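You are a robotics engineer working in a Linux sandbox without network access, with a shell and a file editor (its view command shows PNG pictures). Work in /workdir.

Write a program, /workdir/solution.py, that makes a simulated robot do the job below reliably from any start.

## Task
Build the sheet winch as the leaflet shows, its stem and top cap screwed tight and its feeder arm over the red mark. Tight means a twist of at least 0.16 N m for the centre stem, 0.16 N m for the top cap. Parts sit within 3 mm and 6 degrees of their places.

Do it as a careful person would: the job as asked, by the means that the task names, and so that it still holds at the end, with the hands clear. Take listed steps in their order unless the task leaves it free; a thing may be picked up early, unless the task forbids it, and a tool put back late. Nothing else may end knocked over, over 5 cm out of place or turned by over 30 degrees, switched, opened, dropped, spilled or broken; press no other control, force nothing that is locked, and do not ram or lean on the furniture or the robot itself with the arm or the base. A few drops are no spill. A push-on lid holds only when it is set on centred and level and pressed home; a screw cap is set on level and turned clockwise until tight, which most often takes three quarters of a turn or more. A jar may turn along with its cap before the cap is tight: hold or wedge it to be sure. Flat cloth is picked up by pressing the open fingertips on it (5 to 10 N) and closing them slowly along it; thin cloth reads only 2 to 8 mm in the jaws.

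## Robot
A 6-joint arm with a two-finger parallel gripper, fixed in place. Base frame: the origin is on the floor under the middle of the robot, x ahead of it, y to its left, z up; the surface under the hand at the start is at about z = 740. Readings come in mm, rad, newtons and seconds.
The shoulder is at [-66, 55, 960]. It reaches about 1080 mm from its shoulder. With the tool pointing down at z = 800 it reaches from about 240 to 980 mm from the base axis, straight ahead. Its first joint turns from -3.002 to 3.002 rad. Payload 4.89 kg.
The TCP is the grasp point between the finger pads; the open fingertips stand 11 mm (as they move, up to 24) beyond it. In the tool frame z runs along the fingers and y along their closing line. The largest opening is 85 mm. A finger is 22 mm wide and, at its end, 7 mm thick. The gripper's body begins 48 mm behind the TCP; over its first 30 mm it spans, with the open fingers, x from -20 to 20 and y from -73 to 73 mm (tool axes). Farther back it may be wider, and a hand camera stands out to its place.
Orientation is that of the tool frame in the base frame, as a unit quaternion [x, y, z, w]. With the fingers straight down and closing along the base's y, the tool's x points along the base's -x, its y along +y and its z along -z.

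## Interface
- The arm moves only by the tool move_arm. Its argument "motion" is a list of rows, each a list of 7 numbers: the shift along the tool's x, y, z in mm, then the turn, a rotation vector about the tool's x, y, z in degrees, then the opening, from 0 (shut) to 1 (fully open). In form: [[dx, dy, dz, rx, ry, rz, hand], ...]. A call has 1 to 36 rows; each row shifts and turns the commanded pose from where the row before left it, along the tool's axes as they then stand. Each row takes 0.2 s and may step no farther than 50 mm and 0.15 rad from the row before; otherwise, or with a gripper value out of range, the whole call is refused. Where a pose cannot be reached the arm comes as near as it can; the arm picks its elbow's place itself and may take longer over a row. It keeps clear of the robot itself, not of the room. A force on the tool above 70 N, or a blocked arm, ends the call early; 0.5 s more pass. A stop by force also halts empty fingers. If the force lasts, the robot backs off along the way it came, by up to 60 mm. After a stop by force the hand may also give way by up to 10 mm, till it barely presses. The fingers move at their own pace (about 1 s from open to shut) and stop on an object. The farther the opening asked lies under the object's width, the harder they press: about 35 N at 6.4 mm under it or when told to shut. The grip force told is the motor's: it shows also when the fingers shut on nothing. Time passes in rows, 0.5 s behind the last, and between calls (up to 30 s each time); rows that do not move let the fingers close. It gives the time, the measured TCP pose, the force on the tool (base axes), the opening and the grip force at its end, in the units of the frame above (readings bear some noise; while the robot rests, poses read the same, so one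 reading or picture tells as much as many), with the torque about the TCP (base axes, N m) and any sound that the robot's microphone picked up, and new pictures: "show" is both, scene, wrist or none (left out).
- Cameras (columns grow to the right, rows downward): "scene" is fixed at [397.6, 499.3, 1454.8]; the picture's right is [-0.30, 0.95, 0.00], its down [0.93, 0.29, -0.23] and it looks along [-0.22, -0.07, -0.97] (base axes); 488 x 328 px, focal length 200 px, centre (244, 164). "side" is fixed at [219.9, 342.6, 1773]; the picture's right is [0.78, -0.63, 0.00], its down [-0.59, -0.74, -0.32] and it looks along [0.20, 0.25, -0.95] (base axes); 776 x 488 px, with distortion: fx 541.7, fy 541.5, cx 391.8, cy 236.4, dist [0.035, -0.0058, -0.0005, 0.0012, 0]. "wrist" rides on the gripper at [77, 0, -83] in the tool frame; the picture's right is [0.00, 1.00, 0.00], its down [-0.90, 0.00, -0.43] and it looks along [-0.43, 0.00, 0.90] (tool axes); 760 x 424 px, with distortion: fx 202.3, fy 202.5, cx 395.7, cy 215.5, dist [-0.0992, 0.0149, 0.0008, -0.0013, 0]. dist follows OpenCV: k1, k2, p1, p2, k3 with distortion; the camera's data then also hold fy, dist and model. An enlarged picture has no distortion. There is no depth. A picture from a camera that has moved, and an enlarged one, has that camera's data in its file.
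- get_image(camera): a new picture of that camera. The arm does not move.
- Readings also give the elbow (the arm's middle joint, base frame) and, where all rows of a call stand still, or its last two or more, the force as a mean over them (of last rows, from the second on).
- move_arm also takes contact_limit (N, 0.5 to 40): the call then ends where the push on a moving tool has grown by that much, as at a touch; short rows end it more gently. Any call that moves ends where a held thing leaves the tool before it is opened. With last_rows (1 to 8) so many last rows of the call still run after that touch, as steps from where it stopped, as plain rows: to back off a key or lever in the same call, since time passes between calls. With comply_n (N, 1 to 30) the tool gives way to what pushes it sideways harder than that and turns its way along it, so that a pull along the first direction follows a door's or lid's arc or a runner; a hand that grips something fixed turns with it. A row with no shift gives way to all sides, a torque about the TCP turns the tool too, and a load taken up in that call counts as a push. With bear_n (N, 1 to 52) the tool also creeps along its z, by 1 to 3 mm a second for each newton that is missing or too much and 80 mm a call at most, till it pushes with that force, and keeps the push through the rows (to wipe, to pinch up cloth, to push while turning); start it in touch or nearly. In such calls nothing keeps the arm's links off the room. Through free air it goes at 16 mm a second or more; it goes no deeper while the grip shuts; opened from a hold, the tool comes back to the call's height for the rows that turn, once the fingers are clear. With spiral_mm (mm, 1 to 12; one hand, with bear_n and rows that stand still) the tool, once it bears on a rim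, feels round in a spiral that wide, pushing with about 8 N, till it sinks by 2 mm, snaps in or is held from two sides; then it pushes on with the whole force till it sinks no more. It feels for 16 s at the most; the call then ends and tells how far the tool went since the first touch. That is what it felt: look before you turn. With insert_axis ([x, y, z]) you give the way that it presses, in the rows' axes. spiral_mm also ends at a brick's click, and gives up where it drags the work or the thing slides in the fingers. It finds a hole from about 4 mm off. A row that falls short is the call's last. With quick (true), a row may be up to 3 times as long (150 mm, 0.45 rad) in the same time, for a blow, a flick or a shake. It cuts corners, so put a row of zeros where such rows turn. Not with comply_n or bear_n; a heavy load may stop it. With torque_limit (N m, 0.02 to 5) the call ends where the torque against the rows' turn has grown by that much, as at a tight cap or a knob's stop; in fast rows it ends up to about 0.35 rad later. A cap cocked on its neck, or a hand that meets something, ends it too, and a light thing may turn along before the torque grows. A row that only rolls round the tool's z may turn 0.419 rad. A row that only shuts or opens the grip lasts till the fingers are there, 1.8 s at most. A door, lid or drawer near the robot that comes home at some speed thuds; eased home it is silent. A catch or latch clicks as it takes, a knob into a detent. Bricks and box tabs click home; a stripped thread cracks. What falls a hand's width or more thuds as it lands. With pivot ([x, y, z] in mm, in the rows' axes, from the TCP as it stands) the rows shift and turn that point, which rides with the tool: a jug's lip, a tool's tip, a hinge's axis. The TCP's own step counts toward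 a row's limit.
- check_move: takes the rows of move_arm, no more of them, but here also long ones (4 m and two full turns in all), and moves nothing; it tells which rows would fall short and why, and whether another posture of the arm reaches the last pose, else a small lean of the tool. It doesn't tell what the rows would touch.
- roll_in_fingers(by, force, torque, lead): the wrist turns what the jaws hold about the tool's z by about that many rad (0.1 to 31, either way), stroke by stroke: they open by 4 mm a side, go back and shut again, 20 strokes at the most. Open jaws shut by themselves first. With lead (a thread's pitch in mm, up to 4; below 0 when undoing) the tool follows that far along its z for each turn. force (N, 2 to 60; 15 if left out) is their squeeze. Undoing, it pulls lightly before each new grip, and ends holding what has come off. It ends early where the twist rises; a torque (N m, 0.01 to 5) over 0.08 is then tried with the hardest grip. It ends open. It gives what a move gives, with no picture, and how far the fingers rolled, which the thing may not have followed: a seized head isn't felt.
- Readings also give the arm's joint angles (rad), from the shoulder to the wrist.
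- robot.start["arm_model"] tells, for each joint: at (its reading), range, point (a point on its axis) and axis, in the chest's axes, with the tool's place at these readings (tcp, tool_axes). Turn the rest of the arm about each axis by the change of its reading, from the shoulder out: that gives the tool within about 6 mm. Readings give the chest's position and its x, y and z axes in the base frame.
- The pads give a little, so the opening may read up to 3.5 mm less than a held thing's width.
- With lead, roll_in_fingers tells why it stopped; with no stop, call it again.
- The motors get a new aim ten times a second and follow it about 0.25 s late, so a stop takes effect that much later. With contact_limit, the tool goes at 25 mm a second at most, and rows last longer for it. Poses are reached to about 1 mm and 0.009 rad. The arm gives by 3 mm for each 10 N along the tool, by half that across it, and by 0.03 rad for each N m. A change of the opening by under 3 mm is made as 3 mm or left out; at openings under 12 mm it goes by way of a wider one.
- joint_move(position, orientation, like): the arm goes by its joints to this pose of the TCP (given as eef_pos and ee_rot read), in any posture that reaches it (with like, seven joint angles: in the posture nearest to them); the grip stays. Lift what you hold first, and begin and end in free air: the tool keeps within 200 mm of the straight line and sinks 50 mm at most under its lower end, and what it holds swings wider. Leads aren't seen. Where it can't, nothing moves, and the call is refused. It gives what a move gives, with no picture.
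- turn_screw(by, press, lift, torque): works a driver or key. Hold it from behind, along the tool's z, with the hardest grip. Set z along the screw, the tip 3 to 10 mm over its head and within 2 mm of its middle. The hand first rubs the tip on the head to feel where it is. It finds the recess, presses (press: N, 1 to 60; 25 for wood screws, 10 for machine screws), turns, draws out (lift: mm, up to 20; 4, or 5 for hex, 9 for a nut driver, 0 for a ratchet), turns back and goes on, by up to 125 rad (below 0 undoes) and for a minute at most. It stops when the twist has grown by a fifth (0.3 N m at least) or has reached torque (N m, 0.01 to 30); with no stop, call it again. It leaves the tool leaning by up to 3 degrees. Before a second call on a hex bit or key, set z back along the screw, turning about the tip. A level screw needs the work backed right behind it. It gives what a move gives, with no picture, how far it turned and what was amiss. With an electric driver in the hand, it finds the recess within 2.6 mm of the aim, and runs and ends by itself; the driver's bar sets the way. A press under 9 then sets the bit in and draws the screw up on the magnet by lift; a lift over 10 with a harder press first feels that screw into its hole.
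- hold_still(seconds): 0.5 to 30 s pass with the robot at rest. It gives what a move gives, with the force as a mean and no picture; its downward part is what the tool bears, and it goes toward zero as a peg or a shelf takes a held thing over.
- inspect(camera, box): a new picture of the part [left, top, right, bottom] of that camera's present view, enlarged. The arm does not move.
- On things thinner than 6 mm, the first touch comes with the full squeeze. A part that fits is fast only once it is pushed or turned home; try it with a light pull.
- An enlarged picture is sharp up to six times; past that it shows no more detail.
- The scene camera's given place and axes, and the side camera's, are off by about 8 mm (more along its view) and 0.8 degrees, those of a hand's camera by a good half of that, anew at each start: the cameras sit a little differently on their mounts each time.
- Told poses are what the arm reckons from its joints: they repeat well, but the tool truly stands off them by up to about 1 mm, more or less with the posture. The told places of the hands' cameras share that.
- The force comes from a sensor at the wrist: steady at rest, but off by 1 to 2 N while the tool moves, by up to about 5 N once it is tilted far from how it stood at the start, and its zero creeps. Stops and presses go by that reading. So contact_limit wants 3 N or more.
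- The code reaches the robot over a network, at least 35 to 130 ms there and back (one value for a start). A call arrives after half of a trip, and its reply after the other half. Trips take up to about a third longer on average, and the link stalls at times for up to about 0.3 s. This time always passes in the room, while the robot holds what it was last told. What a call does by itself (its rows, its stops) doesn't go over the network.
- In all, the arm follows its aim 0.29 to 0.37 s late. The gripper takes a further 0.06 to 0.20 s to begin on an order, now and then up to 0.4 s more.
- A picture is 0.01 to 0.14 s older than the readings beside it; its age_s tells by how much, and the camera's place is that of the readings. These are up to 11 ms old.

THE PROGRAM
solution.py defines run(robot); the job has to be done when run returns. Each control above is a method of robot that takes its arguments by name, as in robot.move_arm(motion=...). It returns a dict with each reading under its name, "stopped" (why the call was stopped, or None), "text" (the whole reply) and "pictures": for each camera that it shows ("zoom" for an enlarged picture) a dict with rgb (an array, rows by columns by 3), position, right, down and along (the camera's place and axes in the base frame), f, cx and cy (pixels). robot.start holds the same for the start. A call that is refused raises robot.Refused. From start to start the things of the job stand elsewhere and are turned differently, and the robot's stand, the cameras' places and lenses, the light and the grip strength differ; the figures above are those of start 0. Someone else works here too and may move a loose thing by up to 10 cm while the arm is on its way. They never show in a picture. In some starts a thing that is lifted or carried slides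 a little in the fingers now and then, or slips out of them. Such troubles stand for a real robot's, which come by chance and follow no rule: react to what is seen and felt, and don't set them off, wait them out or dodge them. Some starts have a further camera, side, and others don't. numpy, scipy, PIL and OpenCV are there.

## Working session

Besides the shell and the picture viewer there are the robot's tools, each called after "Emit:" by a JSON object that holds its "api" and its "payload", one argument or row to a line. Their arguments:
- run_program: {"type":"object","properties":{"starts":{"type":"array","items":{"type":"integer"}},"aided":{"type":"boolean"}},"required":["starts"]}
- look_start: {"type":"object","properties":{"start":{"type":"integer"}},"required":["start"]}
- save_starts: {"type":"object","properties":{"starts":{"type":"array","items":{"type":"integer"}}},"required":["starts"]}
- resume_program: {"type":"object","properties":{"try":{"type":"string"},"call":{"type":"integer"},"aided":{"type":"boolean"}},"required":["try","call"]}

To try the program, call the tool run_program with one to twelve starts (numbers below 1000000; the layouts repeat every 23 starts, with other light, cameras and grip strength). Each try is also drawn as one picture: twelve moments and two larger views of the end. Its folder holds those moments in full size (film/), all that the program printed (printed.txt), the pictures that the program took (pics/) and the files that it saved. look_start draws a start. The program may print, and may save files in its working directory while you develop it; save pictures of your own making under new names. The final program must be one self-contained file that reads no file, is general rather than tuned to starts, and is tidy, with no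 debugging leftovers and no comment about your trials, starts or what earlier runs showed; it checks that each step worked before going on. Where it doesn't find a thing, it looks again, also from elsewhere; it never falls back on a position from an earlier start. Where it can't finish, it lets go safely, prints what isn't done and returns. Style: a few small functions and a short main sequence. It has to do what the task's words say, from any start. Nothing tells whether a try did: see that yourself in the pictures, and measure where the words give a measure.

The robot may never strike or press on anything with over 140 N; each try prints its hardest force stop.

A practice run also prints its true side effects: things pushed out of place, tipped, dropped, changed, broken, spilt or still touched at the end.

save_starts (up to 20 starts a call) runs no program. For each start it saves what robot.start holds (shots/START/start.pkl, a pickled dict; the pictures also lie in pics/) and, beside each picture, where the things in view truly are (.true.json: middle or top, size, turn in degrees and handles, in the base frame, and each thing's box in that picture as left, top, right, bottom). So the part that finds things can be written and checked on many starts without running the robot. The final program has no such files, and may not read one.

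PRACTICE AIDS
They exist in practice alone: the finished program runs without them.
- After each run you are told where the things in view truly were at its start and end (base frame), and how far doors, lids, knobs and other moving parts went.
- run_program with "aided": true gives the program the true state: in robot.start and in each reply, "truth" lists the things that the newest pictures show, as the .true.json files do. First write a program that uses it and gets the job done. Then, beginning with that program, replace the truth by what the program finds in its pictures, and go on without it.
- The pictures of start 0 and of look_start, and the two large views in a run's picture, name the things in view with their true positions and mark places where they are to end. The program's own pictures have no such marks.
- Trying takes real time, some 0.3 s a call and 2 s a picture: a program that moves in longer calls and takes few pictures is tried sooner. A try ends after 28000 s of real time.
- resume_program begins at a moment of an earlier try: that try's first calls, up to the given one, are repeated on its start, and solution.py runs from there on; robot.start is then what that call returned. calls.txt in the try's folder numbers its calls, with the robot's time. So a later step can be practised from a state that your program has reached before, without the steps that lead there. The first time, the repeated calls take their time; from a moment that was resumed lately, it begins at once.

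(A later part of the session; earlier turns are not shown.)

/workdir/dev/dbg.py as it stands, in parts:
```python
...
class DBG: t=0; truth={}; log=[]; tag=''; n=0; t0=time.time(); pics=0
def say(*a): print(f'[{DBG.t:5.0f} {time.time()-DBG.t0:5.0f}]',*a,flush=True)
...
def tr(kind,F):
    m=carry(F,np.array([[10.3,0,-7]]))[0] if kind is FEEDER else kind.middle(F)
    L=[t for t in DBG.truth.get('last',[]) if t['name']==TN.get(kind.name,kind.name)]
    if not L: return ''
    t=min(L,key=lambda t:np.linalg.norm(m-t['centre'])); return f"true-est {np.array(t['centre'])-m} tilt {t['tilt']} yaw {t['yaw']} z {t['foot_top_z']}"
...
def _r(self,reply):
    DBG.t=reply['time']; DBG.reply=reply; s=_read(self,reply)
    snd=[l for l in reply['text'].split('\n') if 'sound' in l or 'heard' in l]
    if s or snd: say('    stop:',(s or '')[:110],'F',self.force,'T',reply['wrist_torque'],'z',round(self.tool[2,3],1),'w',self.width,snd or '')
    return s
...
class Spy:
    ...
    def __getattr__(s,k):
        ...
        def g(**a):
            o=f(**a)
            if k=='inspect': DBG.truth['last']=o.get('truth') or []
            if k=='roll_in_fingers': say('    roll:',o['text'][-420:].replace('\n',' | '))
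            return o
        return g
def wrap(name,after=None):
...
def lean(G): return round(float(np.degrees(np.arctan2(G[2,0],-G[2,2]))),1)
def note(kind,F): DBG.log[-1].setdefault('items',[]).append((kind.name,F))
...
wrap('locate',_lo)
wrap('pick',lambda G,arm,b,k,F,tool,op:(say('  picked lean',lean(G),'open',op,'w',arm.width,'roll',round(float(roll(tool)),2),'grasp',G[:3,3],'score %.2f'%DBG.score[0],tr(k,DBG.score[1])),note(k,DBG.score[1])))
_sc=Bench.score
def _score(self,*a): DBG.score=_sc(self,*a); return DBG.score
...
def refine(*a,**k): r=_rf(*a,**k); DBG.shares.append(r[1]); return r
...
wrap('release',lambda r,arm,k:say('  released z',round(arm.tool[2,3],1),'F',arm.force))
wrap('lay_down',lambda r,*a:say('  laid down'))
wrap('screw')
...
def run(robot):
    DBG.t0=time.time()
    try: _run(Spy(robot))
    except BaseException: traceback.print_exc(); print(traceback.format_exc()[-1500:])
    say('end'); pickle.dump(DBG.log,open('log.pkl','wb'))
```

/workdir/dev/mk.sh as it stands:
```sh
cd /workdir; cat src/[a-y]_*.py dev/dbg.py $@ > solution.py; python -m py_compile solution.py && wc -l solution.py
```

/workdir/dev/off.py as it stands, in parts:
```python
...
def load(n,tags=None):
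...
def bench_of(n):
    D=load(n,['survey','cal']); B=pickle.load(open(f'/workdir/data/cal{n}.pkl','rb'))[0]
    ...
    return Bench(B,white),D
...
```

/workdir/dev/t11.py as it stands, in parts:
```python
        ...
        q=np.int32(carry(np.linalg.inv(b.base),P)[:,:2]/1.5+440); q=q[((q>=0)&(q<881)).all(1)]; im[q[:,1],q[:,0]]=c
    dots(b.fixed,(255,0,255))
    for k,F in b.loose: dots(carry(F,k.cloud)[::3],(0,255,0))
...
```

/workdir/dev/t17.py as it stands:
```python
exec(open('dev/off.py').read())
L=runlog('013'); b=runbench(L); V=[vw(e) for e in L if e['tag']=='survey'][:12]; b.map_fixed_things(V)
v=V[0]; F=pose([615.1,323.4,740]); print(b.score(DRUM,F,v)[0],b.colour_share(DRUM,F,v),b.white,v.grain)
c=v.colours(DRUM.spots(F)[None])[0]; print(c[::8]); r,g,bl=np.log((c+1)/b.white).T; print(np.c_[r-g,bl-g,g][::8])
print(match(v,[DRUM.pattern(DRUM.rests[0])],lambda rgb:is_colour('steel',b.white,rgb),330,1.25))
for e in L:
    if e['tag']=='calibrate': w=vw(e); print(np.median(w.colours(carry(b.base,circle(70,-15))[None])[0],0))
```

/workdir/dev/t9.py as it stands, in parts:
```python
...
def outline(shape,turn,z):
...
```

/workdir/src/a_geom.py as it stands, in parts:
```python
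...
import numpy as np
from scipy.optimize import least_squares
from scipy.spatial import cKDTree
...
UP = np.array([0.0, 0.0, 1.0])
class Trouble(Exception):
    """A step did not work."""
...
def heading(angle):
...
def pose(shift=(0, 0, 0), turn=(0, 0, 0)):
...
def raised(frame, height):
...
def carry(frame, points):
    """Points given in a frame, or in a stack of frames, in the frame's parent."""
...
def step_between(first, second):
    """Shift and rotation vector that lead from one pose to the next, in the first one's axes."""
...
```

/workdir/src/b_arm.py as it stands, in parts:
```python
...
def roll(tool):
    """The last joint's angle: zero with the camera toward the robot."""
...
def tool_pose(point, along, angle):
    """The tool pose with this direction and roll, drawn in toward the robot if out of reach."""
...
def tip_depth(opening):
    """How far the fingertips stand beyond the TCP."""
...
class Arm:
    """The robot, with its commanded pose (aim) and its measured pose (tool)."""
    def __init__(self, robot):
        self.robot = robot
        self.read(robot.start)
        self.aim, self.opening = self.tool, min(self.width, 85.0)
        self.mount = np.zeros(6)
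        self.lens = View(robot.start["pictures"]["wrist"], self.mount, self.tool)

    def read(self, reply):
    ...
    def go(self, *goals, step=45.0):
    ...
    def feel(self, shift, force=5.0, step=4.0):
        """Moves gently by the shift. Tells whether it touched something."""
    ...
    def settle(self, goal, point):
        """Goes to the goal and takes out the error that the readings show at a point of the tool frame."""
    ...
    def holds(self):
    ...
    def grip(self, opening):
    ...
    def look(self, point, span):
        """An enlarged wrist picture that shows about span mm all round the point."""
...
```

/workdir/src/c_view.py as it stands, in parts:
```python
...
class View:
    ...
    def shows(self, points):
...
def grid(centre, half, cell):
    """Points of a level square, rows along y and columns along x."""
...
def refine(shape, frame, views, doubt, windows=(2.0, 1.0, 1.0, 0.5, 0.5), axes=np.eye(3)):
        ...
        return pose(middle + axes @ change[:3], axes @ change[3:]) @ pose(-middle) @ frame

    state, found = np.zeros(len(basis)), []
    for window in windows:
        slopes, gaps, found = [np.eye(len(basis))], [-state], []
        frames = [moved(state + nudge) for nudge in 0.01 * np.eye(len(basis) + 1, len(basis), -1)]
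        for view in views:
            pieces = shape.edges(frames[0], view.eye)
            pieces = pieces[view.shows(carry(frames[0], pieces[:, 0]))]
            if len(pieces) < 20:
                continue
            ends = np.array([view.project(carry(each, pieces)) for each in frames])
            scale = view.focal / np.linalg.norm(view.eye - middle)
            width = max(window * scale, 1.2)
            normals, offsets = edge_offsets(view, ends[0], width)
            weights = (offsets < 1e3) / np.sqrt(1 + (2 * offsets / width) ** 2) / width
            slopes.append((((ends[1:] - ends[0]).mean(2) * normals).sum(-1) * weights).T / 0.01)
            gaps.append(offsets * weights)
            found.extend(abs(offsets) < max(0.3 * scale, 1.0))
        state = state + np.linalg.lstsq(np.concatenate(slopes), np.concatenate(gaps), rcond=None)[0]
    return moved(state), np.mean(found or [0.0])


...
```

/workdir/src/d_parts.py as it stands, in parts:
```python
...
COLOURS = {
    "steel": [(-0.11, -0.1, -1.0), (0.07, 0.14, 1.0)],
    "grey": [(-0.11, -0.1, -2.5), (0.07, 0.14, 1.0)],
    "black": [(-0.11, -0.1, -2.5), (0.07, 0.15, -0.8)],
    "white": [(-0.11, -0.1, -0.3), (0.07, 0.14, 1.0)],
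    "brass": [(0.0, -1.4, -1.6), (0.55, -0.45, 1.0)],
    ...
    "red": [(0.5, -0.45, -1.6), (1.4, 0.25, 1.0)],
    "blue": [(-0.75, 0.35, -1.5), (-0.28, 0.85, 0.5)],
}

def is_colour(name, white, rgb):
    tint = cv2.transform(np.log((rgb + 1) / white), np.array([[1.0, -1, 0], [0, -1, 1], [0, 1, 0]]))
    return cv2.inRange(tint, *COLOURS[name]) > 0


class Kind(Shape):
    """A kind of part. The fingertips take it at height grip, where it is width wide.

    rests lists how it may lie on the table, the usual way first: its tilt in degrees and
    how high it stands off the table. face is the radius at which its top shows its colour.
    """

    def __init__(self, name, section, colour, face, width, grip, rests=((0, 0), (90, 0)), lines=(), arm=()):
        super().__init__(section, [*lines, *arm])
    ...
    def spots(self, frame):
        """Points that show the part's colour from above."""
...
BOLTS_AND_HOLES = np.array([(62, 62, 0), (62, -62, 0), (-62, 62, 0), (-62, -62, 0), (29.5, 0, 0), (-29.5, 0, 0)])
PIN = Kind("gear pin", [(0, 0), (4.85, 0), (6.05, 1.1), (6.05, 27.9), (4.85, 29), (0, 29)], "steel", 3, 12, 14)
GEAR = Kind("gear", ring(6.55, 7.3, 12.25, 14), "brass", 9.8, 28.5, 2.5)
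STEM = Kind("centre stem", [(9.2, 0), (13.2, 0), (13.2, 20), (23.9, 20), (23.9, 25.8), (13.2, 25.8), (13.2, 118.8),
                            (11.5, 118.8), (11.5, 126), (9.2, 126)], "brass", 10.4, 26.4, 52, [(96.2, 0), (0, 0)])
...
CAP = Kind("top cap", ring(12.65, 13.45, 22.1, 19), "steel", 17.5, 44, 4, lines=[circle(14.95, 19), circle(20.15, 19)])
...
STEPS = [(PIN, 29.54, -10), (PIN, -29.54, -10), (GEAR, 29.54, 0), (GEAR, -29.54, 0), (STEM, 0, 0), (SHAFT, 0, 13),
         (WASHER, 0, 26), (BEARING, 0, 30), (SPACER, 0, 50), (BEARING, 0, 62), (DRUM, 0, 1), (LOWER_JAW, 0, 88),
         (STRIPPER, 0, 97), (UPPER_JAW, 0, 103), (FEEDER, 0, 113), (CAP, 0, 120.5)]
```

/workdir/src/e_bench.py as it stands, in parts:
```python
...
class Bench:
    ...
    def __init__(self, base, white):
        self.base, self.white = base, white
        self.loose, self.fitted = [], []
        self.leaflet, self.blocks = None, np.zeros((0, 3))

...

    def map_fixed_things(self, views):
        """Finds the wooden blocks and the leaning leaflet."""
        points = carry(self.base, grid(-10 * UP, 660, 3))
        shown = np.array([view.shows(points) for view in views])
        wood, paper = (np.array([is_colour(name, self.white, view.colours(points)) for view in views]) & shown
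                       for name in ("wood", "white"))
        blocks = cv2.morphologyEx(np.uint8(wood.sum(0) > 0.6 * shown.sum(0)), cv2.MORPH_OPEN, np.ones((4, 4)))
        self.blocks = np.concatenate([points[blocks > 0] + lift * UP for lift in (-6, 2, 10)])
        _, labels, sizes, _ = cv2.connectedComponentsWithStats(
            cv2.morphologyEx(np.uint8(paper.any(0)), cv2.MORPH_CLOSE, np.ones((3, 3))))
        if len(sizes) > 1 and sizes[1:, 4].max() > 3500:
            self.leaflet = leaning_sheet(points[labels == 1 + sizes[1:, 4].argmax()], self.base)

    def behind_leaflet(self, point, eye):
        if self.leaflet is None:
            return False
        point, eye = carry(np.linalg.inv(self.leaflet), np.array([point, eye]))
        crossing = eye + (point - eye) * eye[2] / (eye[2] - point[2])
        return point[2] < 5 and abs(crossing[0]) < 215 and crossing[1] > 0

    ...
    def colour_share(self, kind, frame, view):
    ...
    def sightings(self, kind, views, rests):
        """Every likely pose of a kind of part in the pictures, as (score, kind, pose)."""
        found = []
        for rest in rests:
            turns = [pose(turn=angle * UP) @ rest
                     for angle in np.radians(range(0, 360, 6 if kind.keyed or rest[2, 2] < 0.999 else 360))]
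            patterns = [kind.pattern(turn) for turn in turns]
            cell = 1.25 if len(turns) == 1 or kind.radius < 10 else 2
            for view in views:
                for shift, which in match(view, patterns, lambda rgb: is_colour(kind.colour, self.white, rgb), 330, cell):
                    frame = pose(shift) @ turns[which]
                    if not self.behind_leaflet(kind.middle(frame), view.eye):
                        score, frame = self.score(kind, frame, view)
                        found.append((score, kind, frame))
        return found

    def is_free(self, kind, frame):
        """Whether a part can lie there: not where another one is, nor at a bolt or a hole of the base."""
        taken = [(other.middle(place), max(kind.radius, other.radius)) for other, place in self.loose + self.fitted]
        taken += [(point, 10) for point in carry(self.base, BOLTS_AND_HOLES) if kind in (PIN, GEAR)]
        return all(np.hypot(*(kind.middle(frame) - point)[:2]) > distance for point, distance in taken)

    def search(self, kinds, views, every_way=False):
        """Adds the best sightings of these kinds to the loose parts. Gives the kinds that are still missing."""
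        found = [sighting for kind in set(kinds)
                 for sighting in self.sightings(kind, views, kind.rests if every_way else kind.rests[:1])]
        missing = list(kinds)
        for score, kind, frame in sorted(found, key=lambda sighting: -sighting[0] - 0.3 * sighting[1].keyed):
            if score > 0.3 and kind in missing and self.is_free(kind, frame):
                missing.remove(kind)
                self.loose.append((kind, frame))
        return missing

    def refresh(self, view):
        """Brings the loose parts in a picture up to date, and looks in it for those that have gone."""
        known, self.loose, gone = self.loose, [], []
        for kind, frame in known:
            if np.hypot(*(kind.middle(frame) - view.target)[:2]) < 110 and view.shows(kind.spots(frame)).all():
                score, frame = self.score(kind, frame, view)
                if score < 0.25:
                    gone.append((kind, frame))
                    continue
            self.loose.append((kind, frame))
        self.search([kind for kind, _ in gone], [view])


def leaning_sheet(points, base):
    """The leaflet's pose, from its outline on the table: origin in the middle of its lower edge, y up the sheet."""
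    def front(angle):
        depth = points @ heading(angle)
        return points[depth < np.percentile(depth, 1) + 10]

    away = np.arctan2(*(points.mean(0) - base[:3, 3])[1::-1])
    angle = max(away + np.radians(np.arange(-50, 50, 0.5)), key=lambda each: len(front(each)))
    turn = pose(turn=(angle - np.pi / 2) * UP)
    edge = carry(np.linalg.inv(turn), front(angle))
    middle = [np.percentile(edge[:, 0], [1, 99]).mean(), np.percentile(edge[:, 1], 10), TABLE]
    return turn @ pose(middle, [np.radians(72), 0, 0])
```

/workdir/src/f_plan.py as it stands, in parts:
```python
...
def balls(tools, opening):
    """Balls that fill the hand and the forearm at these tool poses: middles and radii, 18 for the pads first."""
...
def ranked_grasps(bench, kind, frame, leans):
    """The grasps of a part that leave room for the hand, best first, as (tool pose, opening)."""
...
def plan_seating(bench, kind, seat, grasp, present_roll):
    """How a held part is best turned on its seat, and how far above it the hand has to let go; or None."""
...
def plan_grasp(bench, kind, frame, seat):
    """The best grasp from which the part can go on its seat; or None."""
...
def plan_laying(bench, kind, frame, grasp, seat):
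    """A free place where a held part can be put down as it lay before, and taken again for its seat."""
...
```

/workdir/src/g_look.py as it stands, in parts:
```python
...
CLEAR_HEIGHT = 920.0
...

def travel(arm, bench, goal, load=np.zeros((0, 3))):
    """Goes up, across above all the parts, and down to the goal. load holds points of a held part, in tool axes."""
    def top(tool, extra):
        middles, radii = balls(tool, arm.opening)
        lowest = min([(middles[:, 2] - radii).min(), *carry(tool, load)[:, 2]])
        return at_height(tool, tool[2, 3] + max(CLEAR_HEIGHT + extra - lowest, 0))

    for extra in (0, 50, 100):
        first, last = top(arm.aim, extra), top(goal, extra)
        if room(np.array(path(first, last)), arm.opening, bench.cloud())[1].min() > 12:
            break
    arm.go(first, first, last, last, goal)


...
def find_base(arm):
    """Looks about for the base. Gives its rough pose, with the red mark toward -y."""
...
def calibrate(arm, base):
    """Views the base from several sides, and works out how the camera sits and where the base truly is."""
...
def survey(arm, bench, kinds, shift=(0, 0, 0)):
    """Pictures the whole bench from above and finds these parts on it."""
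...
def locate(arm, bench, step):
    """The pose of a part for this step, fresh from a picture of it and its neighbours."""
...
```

```bash
cd /workdir; python - <<'EOF'
s=open('src/d_parts.py').read()
a=s.index('def is_colour'); b=s.index('class Kind')
s=s[:a]+'''def is_colour(name, white, rgb):
    glare = np.clip((rgb.min(-1, keepdims=True) - 200) / 50, 0, 1)
    shade = np.log((rgb + 1) / (white + glare * (white[1] - white)))
    return cv2.inRange(cv2.transform(shade, np.array([[1.0, -1, 0], [0, -1, 1], [0, 1, 0]])), *COLOURS[name]) > 0


'''+s[b:]
s=s.replace('''    "blue": [''','''    "table": [(-0.33, 0.1, -1.5), (-0.11, 0.33, 0.3)],
    "blue": [''')
open('src/d_parts.py','w').write(s)

s=open('src/c_view.py').read()
s=s.replace('''            pieces = pieces[view.shows(carry(frames[0], pieces[:, 0]))]
            if len(pieces) < 20:
                continue
''','''            shown = view.shows(carry(frames[0], pieces[:, 0]))
''').replace('''            weights = (offsets < 1e3) /''','''            offsets[~shown] = 1e3
            weights = (offsets < 1e3) /''').replace("np.mean(found or [0.0])","np.mean(found)")
open('src/c_view.py','w').write(s)

s=open('src/e_bench.py').read()
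a=s.index('    def map_fixed_things'); b=s.index('    def behind_leaflet')
s=s[:a]+'''    def map_fixed_things(self, views):
        """Finds the table's outline, the wooden blocks and the leaning leaflet."""
        points = carry(self.base, grid(-10 * UP, 660, 3))
        shown, colours = np.array([view.shows(points) for view in views]), [view.colours(points) for view in views]
        table, wood, paper = (np.array([is_colour(name, self.white, rgb) for rgb in colours]) & shown
                              for name in ("table", "wood", "white"))
        self.outline = cv2.convexHull(np.float32(points[largest_patch(table.any(0))][:, :2]))
        blocks = cv2.morphologyEx(np.uint8(wood.sum(0) > 0.6 * shown.sum(0)), cv2.MORPH_OPEN, np.ones((4, 4)))
        self.blocks = np.concatenate([points[blocks > 0] + lift * UP for lift in (-6, 2, 10)])
        sheet = points[largest_patch(paper.any(0) & (np.hypot(*(points - self.base[:3, 3]).T[:2]).T > 125))]
        if len(sheet) > 3500:
            self.leaflet = leaning_sheet(sheet, self.base)

'''+s[b:]
s=s.replace("self.leaflet, self.blocks = None, np.zeros((0, 3))","self.outline, self.leaflet, self.blocks = None, None, np.zeros((0, 3))")
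s=s.replace("if not self.behind_leaflet(kind.middle(frame), view.eye):","if self.on_table(kind.middle(frame)) and not self.behind_leaflet(kind.spots(frame).mean(0), view.eye):")
s=s.replace('''    def behind_leaflet''','''    def on_table(self, point, margin=0):
        return cv2.pointPolygonTest(self.outline, point[:2].tolist(), True) > margin

    def behind_leaflet''')
s=s.replace('''def leaning_sheet''','''def largest_patch(mask):
    _, labels, sizes, _ = cv2.connectedComponentsWithStats(cv2.morphologyEx(np.uint8(mask), cv2.MORPH_CLOSE, np.ones((3, 3))))
    return labels == 1 + np.argmax([*sizes[1:, 4], 0])


def leaning_sheet''')
s=s.replace('''                    gone.append((kind, frame))
''','''                    gone.append(kind)
''').replace("self.search([kind for kind, _ in gone], [view])","self.search(gone, [view])")
open('src/e_bench.py','w').write(s)

s=open('src/b_arm.py').read()
s=s.replace('''        self.mount = np.zeros(6)
''','''        self.mount, self.load = np.zeros(6), None
''')
open('src/b_arm.py','w').write(s)

s=open('src/g_look.py').read()
s=s.replace('''def travel(arm, bench, goal, load=np.zeros((0, 3))):
    """Goes up, across above all the parts, and down to the goal. load holds points of a held part, in tool axes."""
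    def top(tool, extra):
        middles, radii = balls(tool, arm.opening)
        lowest = min([(middles[:, 2] - radii).min(), *carry(tool, load)[:, 2]])
''','''def travel(arm, bench, goal):
    """Goes up, across above all the parts, and down to the goal."""
    def top(tool, extra):
        middles, radii = balls(tool, arm.opening)
        lowest = (middles[:, 2] - radii).min()
        if arm.load:
            lowest = min(lowest, carry(tool @ np.linalg.inv(arm.load.grasp), arm.load.kind.cloud)[:, 2].min())
''')
open('src/g_look.py','w').write(s)
EOF
cat > src/h_work.py <<'EOF'
# ---------------------------------------------------------------- handling the parts

SQUEEZE = 12.0
TWIST = {STEM: 0.28, CAP: 0.22}


class Load:
    """A held part: its kind, the pose that it was taken from, and the tool's pose in its frame."""

    def __init__(self, kind, origin, grasp):
        self.kind, self.origin, self.grasp = kind, origin, grasp


def pick(arm, bench, kind, frame, tool, opening):
    """Takes a part with the planned grasp and lifts it."""
    arm.opening = opening
    travel(arm, bench, raised(tool, 40))
    view = arm.look(kind.spots(frame).mean(0), max(kind.radius, 65 * (frame[2, 2] < 0.7)) + 25)
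    score, seen = bench.score(kind, frame, view)
    if score < 0.15 or np.linalg.norm(kind.middle(seen) - kind.middle(frame)) > 6:
        raise Trouble(f"the {kind.name} is not where it was")
    shift = pose(((seen - frame) @ np.linalg.inv(frame) @ tool)[:3, 3] * [1, 1, 0])
    tool = shift @ tool
    arm.settle(raised(tool, 25), 20 * UP)
    if arm.feel(-25 * UP, step=5):
        if arm.tool[2, 3] > tool[2, 3] + 4:
            raise Trouble(f"the fingers met something above the {kind.name}")
        arm.go(raised(arm.aim, 2))
    arm.grip(kind.width - SQUEEZE)
    if abs(arm.width - kind.width) > 3.5:
        arm.grip(opening)
        raise Trouble(f"the fingers did not close on the {kind.name}")
    bench.loose = [part for part in bench.loose if part[1] is not frame]
    arm.load = Load(kind, frame, np.linalg.inv(shift @ frame) @ arm.tool)
    arm.go(raised(arm.aim, 35), step=12)


def regard(arm):
    """Measures in a picture how the held part sits in the fingers."""
    kind = arm.load.kind
    if not arm.holds():
        raise Trouble(f"the {kind.name} slipped out of the fingers")
    frame, pinch = arm.tool @ np.linalg.inv(arm.load.grasp), arm.tool @ pose((tip_depth(kind.width) - 4) * UP)
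    view = arm.look(kind.middle(frame), max(kind.radius, kind.height / 2) + 15)
    starts = [pose(-slide * UP) @ pinch @ pose(turn=[0, pitch, 0]) @ np.linalg.inv(pinch) @ frame
              for slide in (0, 4, 8) for pitch in (0, -0.08, 0.08, -0.2, 0.2)]
    fits = [refine(kind, start, [view], [2, 0.3, 2, 0.005, 0.05, 0.1 * kind.keyed], axes=arm.tool[:3, :3]) for start in starts]
    frame, share = max(fits, key=lambda fit: fit[1] + 0.02 * (fit is fits[0]))
    if share > 0.2:
        arm.load.grasp = np.linalg.inv(frame) @ arm.tool


def release(arm):
    arm.grip(arm.load.kind.width + 8)
    arm.load = None


def lay_down(arm, bench, seat):
    """Puts the held part down on a free place."""
    kind, grasp = arm.load.kind, arm.load.grasp
    place = plan_laying(bench, kind, arm.load.origin, grasp, seat)
    travel(arm, bench, raised(place @ grasp, 25))
    arm.feel(-35 * UP)
    release(arm)
    bench.loose.append((kind, place))


def set_on(arm, bench, seat):
    """Lowers the held part onto its seat, as far as the hand can follow it, and lets go."""
    kind = arm.load.kind
    entry, slack = bench.entry(kind, seat), 7.5 if kind in TWIST else 2.5
    frame, lift = plan_seating(bench, kind, seat, arm.load.grasp, roll(arm.aim)) or (None, 0)
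    for aside in [np.zeros(3)] * 2 + list(1.3 * heading(np.radians([0, 120, 240, 60, 180, 300]))):
        if frame is None:
            break
        travel(arm, bench, raised(frame @ arm.load.grasp, entry + 15))
        regard(arm)
        frame, lift = plan_seating(bench, kind, seat, arm.load.grasp, roll(arm.aim)) or (None, 0)
        if frame is None:
            break
        tool = pose(aside) @ frame @ arm.load.grasp
        if np.linalg.norm(step_between(arm.aim, tool)[1]) > 0.15:
            travel(arm, bench, raised(tool, entry + 15))
        arm.settle(raised(tool, entry), np.linalg.inv(arm.load.grasp)[:3, 3])
        arm.feel((lift - entry - 2 * (lift == 0)) * UP, force=6, step=3)
        if not arm.holds():
            raise Trouble(f"the {kind.name} slipped out of the fingers")
        if arm.tool[2, 3] < tool[2, 3] + lift + slack:
            return release(arm)
        arm.go(raised(tool, entry + 15), step=15)
    raise Trouble(f"the {kind.name} would not go on")


def screw(arm, bench, kind, seat):
    """Takes a threaded part from above and turns it tight."""
    height = (100 if kind is STEM else 9) + tip_depth(kind.width)
    tool = tool_pose(seat[:3, 3] + height * UP, -UP, 0)
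    arm.opening = kind.width + 14
    travel(arm, bench, raised(tool, 45))
    arm.settle(raised(tool, 40), 20 * UP)
    if arm.feel(-40 * UP, step=5):
        raise Trouble(f"the fingers met the {kind.name}")
    for _ in range(4):
        stopped = arm.read(arm.robot.roll_in_fingers(by=20, force=20, torque=TWIST[kind], lead=1.5)) or ""
        arm.aim, arm.opening = arm.tool, min(arm.width, 85)
        if "torque asked" in stopped:
            return
    raise Trouble(f"the {kind.name} did not turn tight")


def check(arm, bench, kind, seat):
    """Looks at the seat from above and from aside. Gives how well a part fits there, and its pose."""
    middle = kind.spots(seat).mean(0)
    above = tool_pose([*middle[:2], CLEAR_HEIGHT + 30], -UP, np.clip(roll(arm.aim), -2.5, 2.5))
    views = []
    for aside in (-77, 50):
        travel(arm, bench, above @ pose([aside, 0, 0]))
        views.append(arm.look(middle, kind.radius + 25))
    fits = [refine(kind, raised(seat, lift), views, [1, 1, 2, 0.02, 0.02, 0.2 * kind.keyed]) for lift in (0, 4, 8)]
    frame, share = max(fits, key=lambda fit: fit[1])
    return share * bench.colour_share(kind, frame, views[1]), frame


def fit_part(arm, bench, step):
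    """Fetches the part of a step and fits it."""
    kind, seat = STEPS[step][0], bench.seat(step)
    frame = locate(arm, bench, step)
    plan = plan_grasp(bench, kind, frame, seat)
    if plan is None:
        grasps = ranked_grasps(bench, kind, frame, (-60, -75, -90, -105, -120) if frame[2, 2] < 0.7 else (0, -15, -30))
        if not grasps:
            raise Trouble(f"the hand can't get at the {kind.name}")
        pick(arm, bench, kind, frame, *grasps[0])
        raise Trouble(f"the {kind.name} has to be turned round first")
    pick(arm, bench, kind, frame, *plan)
    set_on(arm, bench, seat)
    if kind in TWIST:
        screw(arm, bench, kind, seat)
    score, frame = check(arm, bench, kind, seat)
    if score < 0.12 or abs(frame[2, 3] - seat[2, 3]) > 3.5:
        raise Trouble(f"the {kind.name} is not on its seat")
    bench.fitted.append((kind, seat))


def run(robot):
    arm = Arm(robot)
    bench = calibrate(arm, find_base(arm))
    survey(arm, bench, [step[0] for step in STEPS])
    for step in range(len(STEPS)):
        for _ in range(5):
            try:
                if arm.load and arm.holds():
                    lay_down(arm, bench, bench.seat(step))
                elif arm.load:
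                    release(arm)
                fit_part(arm, bench, step)
                break
            except Trouble as trouble:
                print(trouble)
                if "not found" in str(trouble):
                    return
        else:
            return
EOF
python - <<'EOF'
s=open('/workdir/dev/dbg.py').read()
a=s.index("wrap('pick'"); b=s.index("_sc=Bench")
s=s[:a]+'''wrap('pick',lambda r,arm,b,k,F,tool,op:(say('  picked lean',lean(arm.load.grasp),'open',op,'w',arm.width,'roll',round(float(roll(tool)),2),'grasp',arm.load.grasp[:3,3],'score %.2f'%DBG.score[0],tr(k,DBG.score[1])),note(k,DBG.score[1])))
'''+s[b:]
a=s.index("def _rg"); b=s.index("wrap('lay_down'")
s=s[:a]+'''_regard=regard
def regard(arm):
    G0=arm.load.grasp; k=arm.load.kind; DBG.tag='regard'; _regard(arm); G=arm.load.grasp
    F=arm.tool@np.linalg.inv(G); note(k,F); d=np.linalg.inv(G)[:3,3]-np.linalg.inv(G0)[:3,3]
    say('  in hand: moved',d,'lean',lean(G),'share %.2f/%.2f'%(DBG.shares[-15],max(DBG.shares[-15:])),tr(k,F))
wrap('release',lambda r,arm:say('  released z',round(arm.tool[2,3],1),'F',arm.force))
_T=Trouble.__init__
def _ti(self,m): _T(self,m); say('!! TROUBLE',m)
Trouble.__init__=_ti
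'''+s[b:]
s=s.replace("if s or snd: say('    stop:',(s or '')[:110],","if s or snd: say('    stop:',(s or '').replace('the force on the tool changed by as much as was asked; the commanded pose now lies on the row\\'s line, as far along as the tool got','touch')[:160],")
s=s.replace("o['text'][-420:].replace('\\n',' | ')","o['text'][o['text'].find('fingers rolled'):].replace('\\n',' | ')")
s=s.replace("    say('end'); pickle","    print('\\n'*3+'.'*1500); say('end',len(DBG.bench.fitted)); pickle")
open('/workdir/dev/dbg.py','w').write(s)
EOF
sed -i 's/dots(b.fixed,/dots(b.cloud(),/' dev/t11.py; sh dev/mk.sh; python dev/t17.py | head -2; (python dev/t11.py /tmp/m1.png 0 1 2 3 4 5 > /tmp/o1 2>&1 &) ; python dev/t11.py /tmp/m2.png 6 7 8 9 10 11 > /tmp/o2 2>&1; sleep 8; cat /tmp/o1 /tmp/o2 | sed 's/np.float64//g' | cut -c1-200
```

```text
1064 solution.py
0.7339805825242719 1.0 [219.24 201.24 165.74] 1.3180254
[[252.   248.15 236.54]
6 missing [] time 0.8 18.5 maxerr ((3.4), 'centre stem')
   weakest [('feeder arm', 0.49), ('gear pin', 0.55), ('upper jaw', 0.63)]
   false [('drum washer', 0.61, [95.0, -137.0]), ('gear pin', 0.57, [63.0, -62.0]), ('gear pin', 0.46, [62.0, -62.0]), ('gear pin', 0.44, [-62.0, -61.0]), ('gear', 0.44, [30.0, -0.0])]
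7 missing [] time 0.6 17.0 maxerr ((2.5), 'stripper ring')
   weakest [('main shaft', 0.54), ('drum', 0.61), ('gear pin', 0.62)]
   false [('drum washer', 0.43, [167.0, -144.0]), ('gear pin', 0.43, [62.0, -62.0]), ('gear pin', 0.39, [402.0, 166.0]), ('gear pin', 0.39, [-63.0, -62.0]), ('gear', 0.39, [-31.0, -0.0])]
8 missing [] time 0.6 16.9 maxerr ((3.0), 'feeder arm')
   weakest [('gear pin', 0.53), ('gear pin', 0.58), ('main shaft', 0.62)]
   false [('gear pin', 0.47, [-62.0, -62.0]), ('gear pin', 0.46, [62.0, -63.0]), ('gear pin', 0.43, [62.0, -62.0]), ('gear pin', 0.42, [-62.0, -62.0]), ('gear pin', 0.42, [-61.0, 61.0])]
9 missing [] time 0.5 15.0 maxerr ((3.5), 'feeder arm')
   weakest [('top cap', 0.59), ('stripper ring', 0.6), ('main shaft', 0.62)]
   false [('drum washer', 0.73, [65.0, 46.0]), ('drum washer', 0.73, [65.0, 46.0]), ('drum washer', 0.62, [129.0, -132.0]), ('gear pin', 0.48, [62.0, -62.0]), ('gear pin', 0.42, [-62.0, -62.0])]
10 missing [] time 0.6 17.5 maxerr ((1.8), 'top cap')
   weakest [('feeder arm', 0.39), ('main shaft', 0.65), ('upper jaw', 0.66)]
   false [('drum washer', 0.52, [233.0, -86.0]), ('gear pin', 0.47, [-63.0, -62.0]), ('gear pin', 0.46, [62.0, -62.0]), ('gear', 0.46, [-227.0, -138.0]), ('gear pin', 0.42, [62.0, -63.0])]
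11 missing ['drum'] time 0.7 17.1 maxerr ((1.9), 'top cap')
   weakest [('top cap', 0.63), ('main shaft', 0.64), ('gear', 0.69)]
   false [('drum washer', 0.58, [169.0, -140.0]), ('gear pin', 0.5, [62.0, -63.0]), ('gear pin', 0.46, [-62.0, -62.0]), ('gear pin', 0.44, [353.0, 113.0]), ('gear pin', 0.43, [-62.0, -62.0])]
```

```bash
cd /workdir; cat /tmp/o1 | sed 's/np.float64//g' | cut -c1-200; python - <<'EOF'
s=open('src/e_bench.py').read()
a=s.index('    def is_free'); b=s.index('    def refresh')
s=s[:a]+'''    def is_free(self, kind, frame):
        """Whether a part can lie there: not where another one is, nor at a bolt or a hole of the base."""
        if kind in (PIN, GEAR) and np.hypot(*(carry(self.base, BOLTS_AND_HOLES) - kind.middle(frame)).T[:2]).min() < 10:
            return False
        return not any(overlap((kind, frame), part) for part in self.loose + self.fitted)

    def search(self, kinds, views, every_way=False):
        """Adds the best sightings of these kinds to the loose parts. Gives the kinds that are still missing."""
        found = [sighting for kind in set(kinds)
                 for sighting in self.sightings(kind, views, kind.rests if every_way else kind.rests[:1])
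                 if sighting[0] > 0.3 and self.is_free(*sighting[1:])]
        places, best = [], {}
        for score, *part in sorted(found, key=lambda sighting: -sighting[0]):
            if not any(overlap(part, place) for place in places):
                places.append(part)
            best.setdefault((part[0], [overlap(part, place) for place in places].index(True)), (score, tuple(part)))
        scores = np.array([[best.get((kind, place), [0])[0] for place in range(len(places))] for kind in kinds], ndmin=2)
        missing = list(kinds)
        for row, place in zip(*linear_sum_assignment(scores, maximize=True)):
            if scores[row, place]:
                missing.remove(kinds[row])
                self.loose.append(best[kinds[row], place][1])
        return missing

'''+s[b:]
s=s.replace('''def largest_patch''','''def overlap(first, second):
    return np.hypot(*(first[0].middle(first[1]) - second[0].middle(second[1]))[:2]) < max(first[0].radius, second[0].radius)


def largest_patch''')
open('src/e_bench.py','w').write(s)
s=open('src/a_geom.py').read()
s=s.replace("import least_squares","import least_squares, linear_sum_assignment")
open('src/a_geom.py','w').write(s)
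EOF
sh dev/mk.sh; (python dev/t11.py /tmp/m1.png 0 1 2 3 > /tmp/o1 2>&1 &) ; python dev/t11.py /tmp/m2.png 6 9 10 5 > /tmp/o2 2>&1; sleep 8; cat /tmp/o1 /tmp/o2 | sed 's/np.float64//g' | cut -c1-200 | grep -v '^   '; python - <<'EOF'
exec(open('/workdir/dev/off.py').read())
b,D=bench_of(0); V=D['survey']; b.map_fixed_things(V); print(b.search([],V), b.search([PIN],V[:1]),b.loose); print(carry(np.linalg.inv(b.base),np.c_[b.outline[:,0],np.zeros(len(b.outline))])[:,:2].round().tolist())
EOF
```

```text
0 missing [] time 0.7 21.1 maxerr ((6.3), 'feeder arm')
   weakest [('top cap', 0.7), ('drum', 0.74), ('gear pin', 0.75)]
   false [('gear pin', 0.47, [61.0, 63.0]), ('gear pin', 0.47, [-63.0, -64.0]), ('gear pin', 0.45, [-63.0, -62.0]), ('gear', 0.45, [-30.0, -0.0]), ('gear', 0.43, [30.0, -0.0])]
1 missing ['drum'] time 0.5 17.5 maxerr ((3.9), 'centre stem')
   weakest [('gear pin', 0.4), ('main shaft', 0.6), ('top cap', 0.64)]
   false [('gear pin', 0.5, [63.0, -63.0]), ('top cap', 0.48, [-211.0, -95.0]), ('drum washer', 0.46, [56.0, -127.0]), ('gear pin', 0.45, [-61.0, -62.0]), ('gear', 0.44, [-30.0, 0.0])]
2 missing ['drum'] time 0.6 16.6 maxerr ((3.2), 'centre stem')
   weakest [('drum', 0.12), ('centre stem', 0.42), ('upper jaw', 0.66)]
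   false [('drum washer', 0.55, [407.0, 16.0]), ('drum washer', 0.49, [407.0, 16.0]), ('gear pin', 0.48, [62.0, -62.0]), ('drum washer', 0.42, [235.0, -164.0]), ('gear', 0.4, [-30.0, -0.0])]
3 missing [] time 0.6 18.1 maxerr ((3.3), 'feeder arm')
   weakest [('main shaft', 0.51), ('gear pin', 0.52), ('gear', 0.64)]
   false [('drum washer', 0.74, [-66.0, -44.0]), ('drum washer', 0.74, [-66.0, -45.0]), ('gear pin', 0.5, [62.0, -62.0]), ('gear pin', 0.45, [-62.0, -40.0]), ('gear', 0.44, [-30.0, 0.0])]
4 missing [] time 0.5 19.4 maxerr ((2.9), 'top cap')
   weakest [('gear pin', 0.6), ('bearing', 0.66), ('drum', 0.69)]
   false [('drum washer', 0.68, [171.0, -63.0]), ('drum washer', 0.68, [171.0, -63.0]), ('gear pin', 0.46, [-62.0, -62.0]), ('gear pin', 0.45, [63.0, -62.0]), ('gear', 0.45, [-30.0, 0.0])]
5 missing ['drum'] time 0.7 19.0 maxerr ((2.9), 'bearing')
   weakest [('main shaft', 0.41), ('upper jaw', 0.54), ('gear pin', 0.56)]
   false [('gear pin', 0.4, [351.0, 98.0]), ('gear', 0.4, [-30.0, -0.0]), ('gear', 0.4, [-30.0, -0.0]), ('gear pin', 0.39, [-62.0, -62.0]), ('gear', 0.39, [30.0, -0.0])]
1075 solution.py
0 missing [] time 0.8 21.1 maxerr ((6.3), 'feeder arm')
1 missing ['drum'] time 0.5 16.2 maxerr ((3.9), 'centre stem')
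2 missing ['drum'] time 0.6 17.5 maxerr ((3.2), 'centre stem')
3 missing [] time 0.6 20.0 maxerr ((3.3), 'feeder arm')
6 missing [] time 0.6 20.6 maxerr ((3.4), 'centre stem')
9 missing [] time 0.6 14.9 maxerr ((3.5), 'feeder arm')
10 missing [] time 0.6 18.1 maxerr ((1.8), 'top cap')
5 missing ['drum'] time 0.6 18.7 maxerr ((2.9), 'bearing')
[] [] [(<__main__.Kind object at 0x7faf955fecf0>, array([[  1.  ,   0.  ,   0.  , 592.9 ],
       [  0.  ,   1.  ,   0.  , 343.93],
       [  0.  ,   0.  ,   1.  , 739.52],
       [  0.  ,   0.  ,   0.  ,   1.  ]]))]
[[552.0, 366.0], [525.0, 381.0], [447.0, 423.0], [369.0, 465.0], [345.0, 477.0], [303.0, 477.0], [300.0, 477.0], [-360.0, 471.0], [-597.0, 468.0], [-624.0, 213.0], [-627.0, -90.0], [-627.0, -93.0], [-627.0, -123.0], [-627.0, -342.0], [-627.0, -354.0], [-600.0, -363.0], [-597.0, -363.0], [-591.0, -363.0], [-585.0, -363.0], [-348.0, -363.0], [-309.0, -363.0], [-306.0, -363.0], [369.0, -357.0], [555.0, -354.0], [561.0, -351.0], [567.0, -348.0], [567.0, -342.0], [567.0, -267.0], [567.0, -198.0], [564.0, 111.0], [558.0, 345.0], [555.0, 363.0]]
```

Emit:
{"api": "run_program", "payload": {
  "starts": [1,2,3,4,5,6,7,8,9,10,11],
  "aided": true
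}}

```text
start 1: the program ran to its end; ended at 838 s after 402 calls; force stops 0; side effects: none; picture: runs/014_start1/film.png
truly, at the start (base frame, mm): gear pin middle [432.0, 598.0, 754.0], turned 60.0 degrees; winch gear middle [309.0, 403.0, 747.0], turned 104.0 degrees; gear pin middle [309.0, 605.0, 754.0], turned -97.0 degrees; winch gear middle [370.0, 441.0, 747.0], turned 71.0 degrees; main shaft middle [347.0, 770.0, 807.0], turned -69.0 degrees; drum washer middle [341.0, 545.0, 756.0], turned -37.0 degrees; roller bearing middle [250.0, 699.0, 750.0], turned -46.0 degrees; roller bearing middle [265.0, 578.0, 750.0], turned -56.0 degrees; bearing spacer middle [198.0, 554.0, 746.0], turned 49.0 degrees; ribbed drum middle [908.0, 442.0, 795.0], turned -15.0 degrees; lower jaw middle [658.0, 303.0, 744.0], turned -153.0 degrees; stripper ring middle [587.0, 210.0, 743.0], turned 91.0 degrees; upper jaw middle [474.0, 283.0, 745.0], turned -75.0 degrees; feeder arm middle [597.0, 560.0, 744.0], turned 7.0 degrees; centre stem middle [353.0, 917.0, 760.0], turned -37.0 degrees; top cap middle [431.0, 366.0, 749.0], turned 49.0 degrees
truly, at the end (base frame, mm): gear pin middle [460.0, 516.0, 766.0], turned 150.0 degrees; winch gear middle [460.0, 516.0, 769.0], turned 44.0 degrees; gear pin middle [502.0, 475.0, 766.0], turned 158.0 degrees; winch gear middle [502.0, 474.0, 769.0], turned 12.0 degrees; main shaft middle [481.0, 496.0, 837.0], turned -83.0 degrees; drum washer middle [481.0, 495.0, 790.0], turned -51.0 degrees; roller bearing middle [481.0, 495.0, 834.0], turned -76.0 degrees; roller bearing middle [481.0, 495.0, 802.0], turned -69.0 degrees; bearing spacer middle [481.0, 495.0, 818.0], turned 21.0 degrees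; ribbed drum middle [481.0, 495.0, 818.0], turned 0.0 degrees; lower jaw middle [480.0, 495.0, 854.0], turned -138.0 degrees; stripper ring middle [481.0, 495.0, 861.0], turned 121.0 degrees; upper jaw middle [481.0, 495.0, 869.0], turned -60.0 degrees; feeder arm middle [474.0, 488.0, 867.0], turned -46.0 degrees; centre stem middle [481.0, 495.0, 825.0], turned -10.0 degrees; top cap middle [481.0, 495.0, 892.0], turned 71.0 degrees
= 15 top cap at [432.3 367.2 749.8] tilt 0 true-est [-1.3 -1.2 -0.8] tilt 0 yaw 49.0 z [740.0, 759.0]
[  728  1254]   picked lean 0.1 open 58 w 44.0 roll -0.0 grasp [-0.2  0.1 26.6] score 0.80 true-est [-1.4 -1.1 -0.9] tilt 0 yaw 49.0 z [740.0, 759.0]
[  731  1261]   in hand: moved [-0.4  0.4 -0. ] lean 0.5 share 0.71/0.72 true-est [-0.8 -1.5 -0.5] tilt 0 yaw 63.0 z [920.0, 939.0]
[  735  1270]     stop: stopped in row 9: touch F [-0.6 -0.1  0.8] T [0.07, -0.1, 0.03] z 914.2 w 44.0 
[  736  1273]   released z 914.2 F [-0.4 -0.5  0.3]
[  744  1466]     roll: fingers rolled: 18.326 | strokes: 7
[  811  1523]     roll: fingers rolled: 0.157 | strokes: 2 | stopped: the twist at the wrist rose to the torque asked for
[  834  1523]     stop: the twist at the wrist rose to the torque asked for F [-0.5 -0.9  0.4] T [0.16, -0.06, 0.02] z 910.6 w 64.5 
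[  838  1531]   check 0.62 [-0.2  0.2  0.6] [ 0.1  0.  -0. ] true-est [-0.5 -0.6  0. ] tilt 0 yaw 71.0 z [883.0, 902.0]



............................................................................................................................................................................................................................................................................................................................................................................................................................................................................................................................................................................................................................................................................................................................................................................................................................................................................................................................................................................................................................................................................................................................................................................................................................................................................................................................................................................................................................................................................................................................................................
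[  838  1531] end 16

start 2: the program ran to its end; ended at 852 s after 387 calls; force stops 0; side effects: none; picture: runs/014_start2/film.png
truly, at the start (base frame, mm): gear pin middle [430.0, 691.0, 754.0], turned 13.0 degrees; winch gear middle [449.0, 362.0, 747.0], turned 73.0 degrees; gear pin middle [411.0, 480.0, 754.0], turned 51.0 degrees; winch gear middle [237.0, 603.0, 747.0], turned -34.0 degrees; main shaft middle [431.0, 853.0, 807.0], turned -61.0 degrees; drum washer middle [339.0, 633.0, 756.0], turned -40.0 degrees; roller bearing middle [284.0, 528.0, 750.0], turned 179.0 degrees; roller bearing middle [284.0, 812.0, 750.0], turned 27.0 degrees; bearing spacer middle [367.0, 710.0, 746.0], turned 175.0 degrees; ribbed drum middle [861.0, 457.0, 795.0], turned 23.0 degrees; lower jaw middle [328.0, 450.0, 744.0], turned 43.0 degrees; stripper ring middle [572.0, 437.0, 743.0], turned -106.0 degrees; upper jaw middle [632.0, 601.0, 745.0], turned -83.0 degrees; feeder arm middle [522.0, 293.0, 744.0], turned -149.0 degrees; centre stem middle [158.0, 764.0, 760.0], turned 116.0 degrees; top cap middle [778.0, 287.0, 749.0], turned 71.0 degrees
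truly, at the end (base frame, mm): gear pin middle [460.0, 586.0, 766.0], turned -77.0 degrees; winch gear middle [501.0, 545.0, 769.0], turned 28.0 degrees; gear pin middle [501.0, 545.0, 766.0], turned -25.0 degrees; winch gear middle [461.0, 586.0, 769.0], turned 11.0 degrees; main shaft middle [481.0, 566.0, 837.0], turned -76.0 degrees; drum washer middle [481.0, 566.0, 790.0], turned -54.0 degrees; roller bearing middle [481.0, 566.0, 802.0], turned 162.0 degrees; roller bearing middle [481.0, 566.0, 834.0], turned 0.0 degrees; bearing spacer middle [481.0, 566.0, 818.0], turned 156.0 degrees; ribbed drum middle [481.0, 566.0, 818.0], turned 37.0 degrees; lower jaw middle [480.0, 565.0, 854.0], turned 43.0 degrees; stripper ring middle [481.0, 565.0, 861.0], turned -91.0 degrees; upper jaw middle [481.0, 565.0, 869.0], turned -83.0 degrees; feeder arm middle [474.0, 558.0, 867.0], turned -44.0 degrees; centre stem middle [481.0, 566.0, 825.0], turned -150.0 degrees; top cap middle [481.0, 566.0, 892.0], turned 110.0 degrees
 15 top cap at [778.9 287.6 750.4] tilt 0 true-est [-0.9 -0.6 -1.4] tilt 0 yaw 71.0 z [740.0, 759.0]
[  739  1195]   picked lean 0.0 open 58 w 44.0 roll 0.03 grasp [ 0.5  0.2 25.7] score 0.76 true-est [-1.3 -0.8 -0.7] tilt 0 yaw 71.0 z [740.0, 759.0]
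[  744  1201]   in hand: moved [-0.4  0.2  0.2] lean 0.0 share 0.64/0.64 true-est [-1.1 -1.4 -0.1] tilt 0 yaw 101.0 z [920.0, 939.0]
[  749  1211]     stop: stopped in row 9: touch F [-0.2  0.4 -0.2] T [0.01, -0.04, 0.03] z 913.8 w 44.0 
[  750  1214]   released z 913.8 F [-0.1  0.3 -0.4]
[  756  1383]     roll: fingers rolled: 18.326 | strokes: 7
[  824  1436]     roll: fingers rolled: 0.314 | strokes: 2 | stopped: the twist at the wrist rose to the torque asked for
[  847  1436]     stop: the twist at the wrist rose to the torque asked for F [ 0.4 -0.1 -0.8] T [0.01, 0.05, 0.0] z 912.3 w 64.8 
[  852  1441]   check 0.67 [-0.2 -0.3  0.4] [-0.2 -0.4  0. ] true-est [-0.5 -0.   0. ] tilt 0 yaw 110.0 z [883.0, 902.0]



............................................................................................................................................................................................................................................................................................................................................................................................................................................................................................................................................................................................................................................................................................................................................................................................................................................................................................................................................................................................................................................................................................................................................................................................................................................................................................................................................................................................................................................................................................................................................................
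[  852  1441] end 16

start 3: the program ran to its end; ended at 836 s after 389 calls; force stops 0; side effects: none; picture: runs/014_start3/film.png
truly, at the start (base frame, mm): gear pin middle [518.0, 464.0, 754.0], turned -133.0 degrees; winch gear middle [259.0, 939.0, 747.0], turned -18.0 degrees; gear pin middle [287.0, 794.0, 754.0], turned -76.0 degrees; winch gear middle [177.0, 485.0, 747.0], turned 35.0 degrees; main shaft middle [192.0, 696.0, 807.0], turned -50.0 degrees; drum washer middle [174.0, 575.0, 756.0], turned -70.0 degrees; roller bearing middle [95.0, 549.0, 750.0], turned 62.0 degrees; roller bearing middle [6.0, 624.0, 750.0], turned 127.0 degrees; bearing spacer middle [485.0, 557.0, 746.0], turned -28.0 degrees; ribbed drum middle [719.0, 317.0, 795.0], turned -140.0 degrees; lower jaw middle [583.0, 207.0, 744.0], turned 100.0 degrees; stripper ring middle [570.0, 58.0, 743.0], turned -148.0 degrees; upper jaw middle [498.0, 322.0, 745.0], turned 76.0 degrees; feeder arm middle [251.0, 516.0, 748.0], turned -120.0 degrees; centre stem middle [69.0, 860.0, 760.0], turned -65.0 degrees; top cap middle [361.0, 672.0, 749.0], turned -33.0 degrees
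truly, at the end (base frame, mm): gear pin middle [360.0, 474.0, 766.0], turned 153.0 degrees; winch gear middle [360.0, 474.0, 769.0], turned -123.0 degrees; gear pin middle [318.0, 516.0, 766.0], turned 0.0 degrees; winch gear middle [318.0, 515.0, 769.0], turned -40.0 degrees; main shaft middle [339.0, 495.0, 837.0], turned -66.0 degrees; drum washer middle [339.0, 495.0, 790.0], turned -88.0 degrees; roller bearing middle [339.0, 495.0, 802.0], turned 32.0 degrees; roller bearing middle [340.0, 495.0, 834.0], turned 97.0 degrees; bearing spacer middle [340.0, 495.0, 818.0], turned -28.0 degrees; ribbed drum middle [339.0, 495.0, 818.0], turned -110.0 degrees; lower jaw middle [340.0, 495.0, 854.0], turned 144.0 degrees; upper jaw middle [340.0, 495.0, 869.0], turned 105.0 degrees; feeder arm middle [332.0, 488.0, 867.0], turned -45.0 degrees; centre stem middle [339.0, 495.0, 825.0], turned 154.0 degrees; top cap middle [339.0, 495.0, 892.0], turned -42.0 degrees; washer rest middle [174.0, 575.0, 747.0], turned -70.0 degrees
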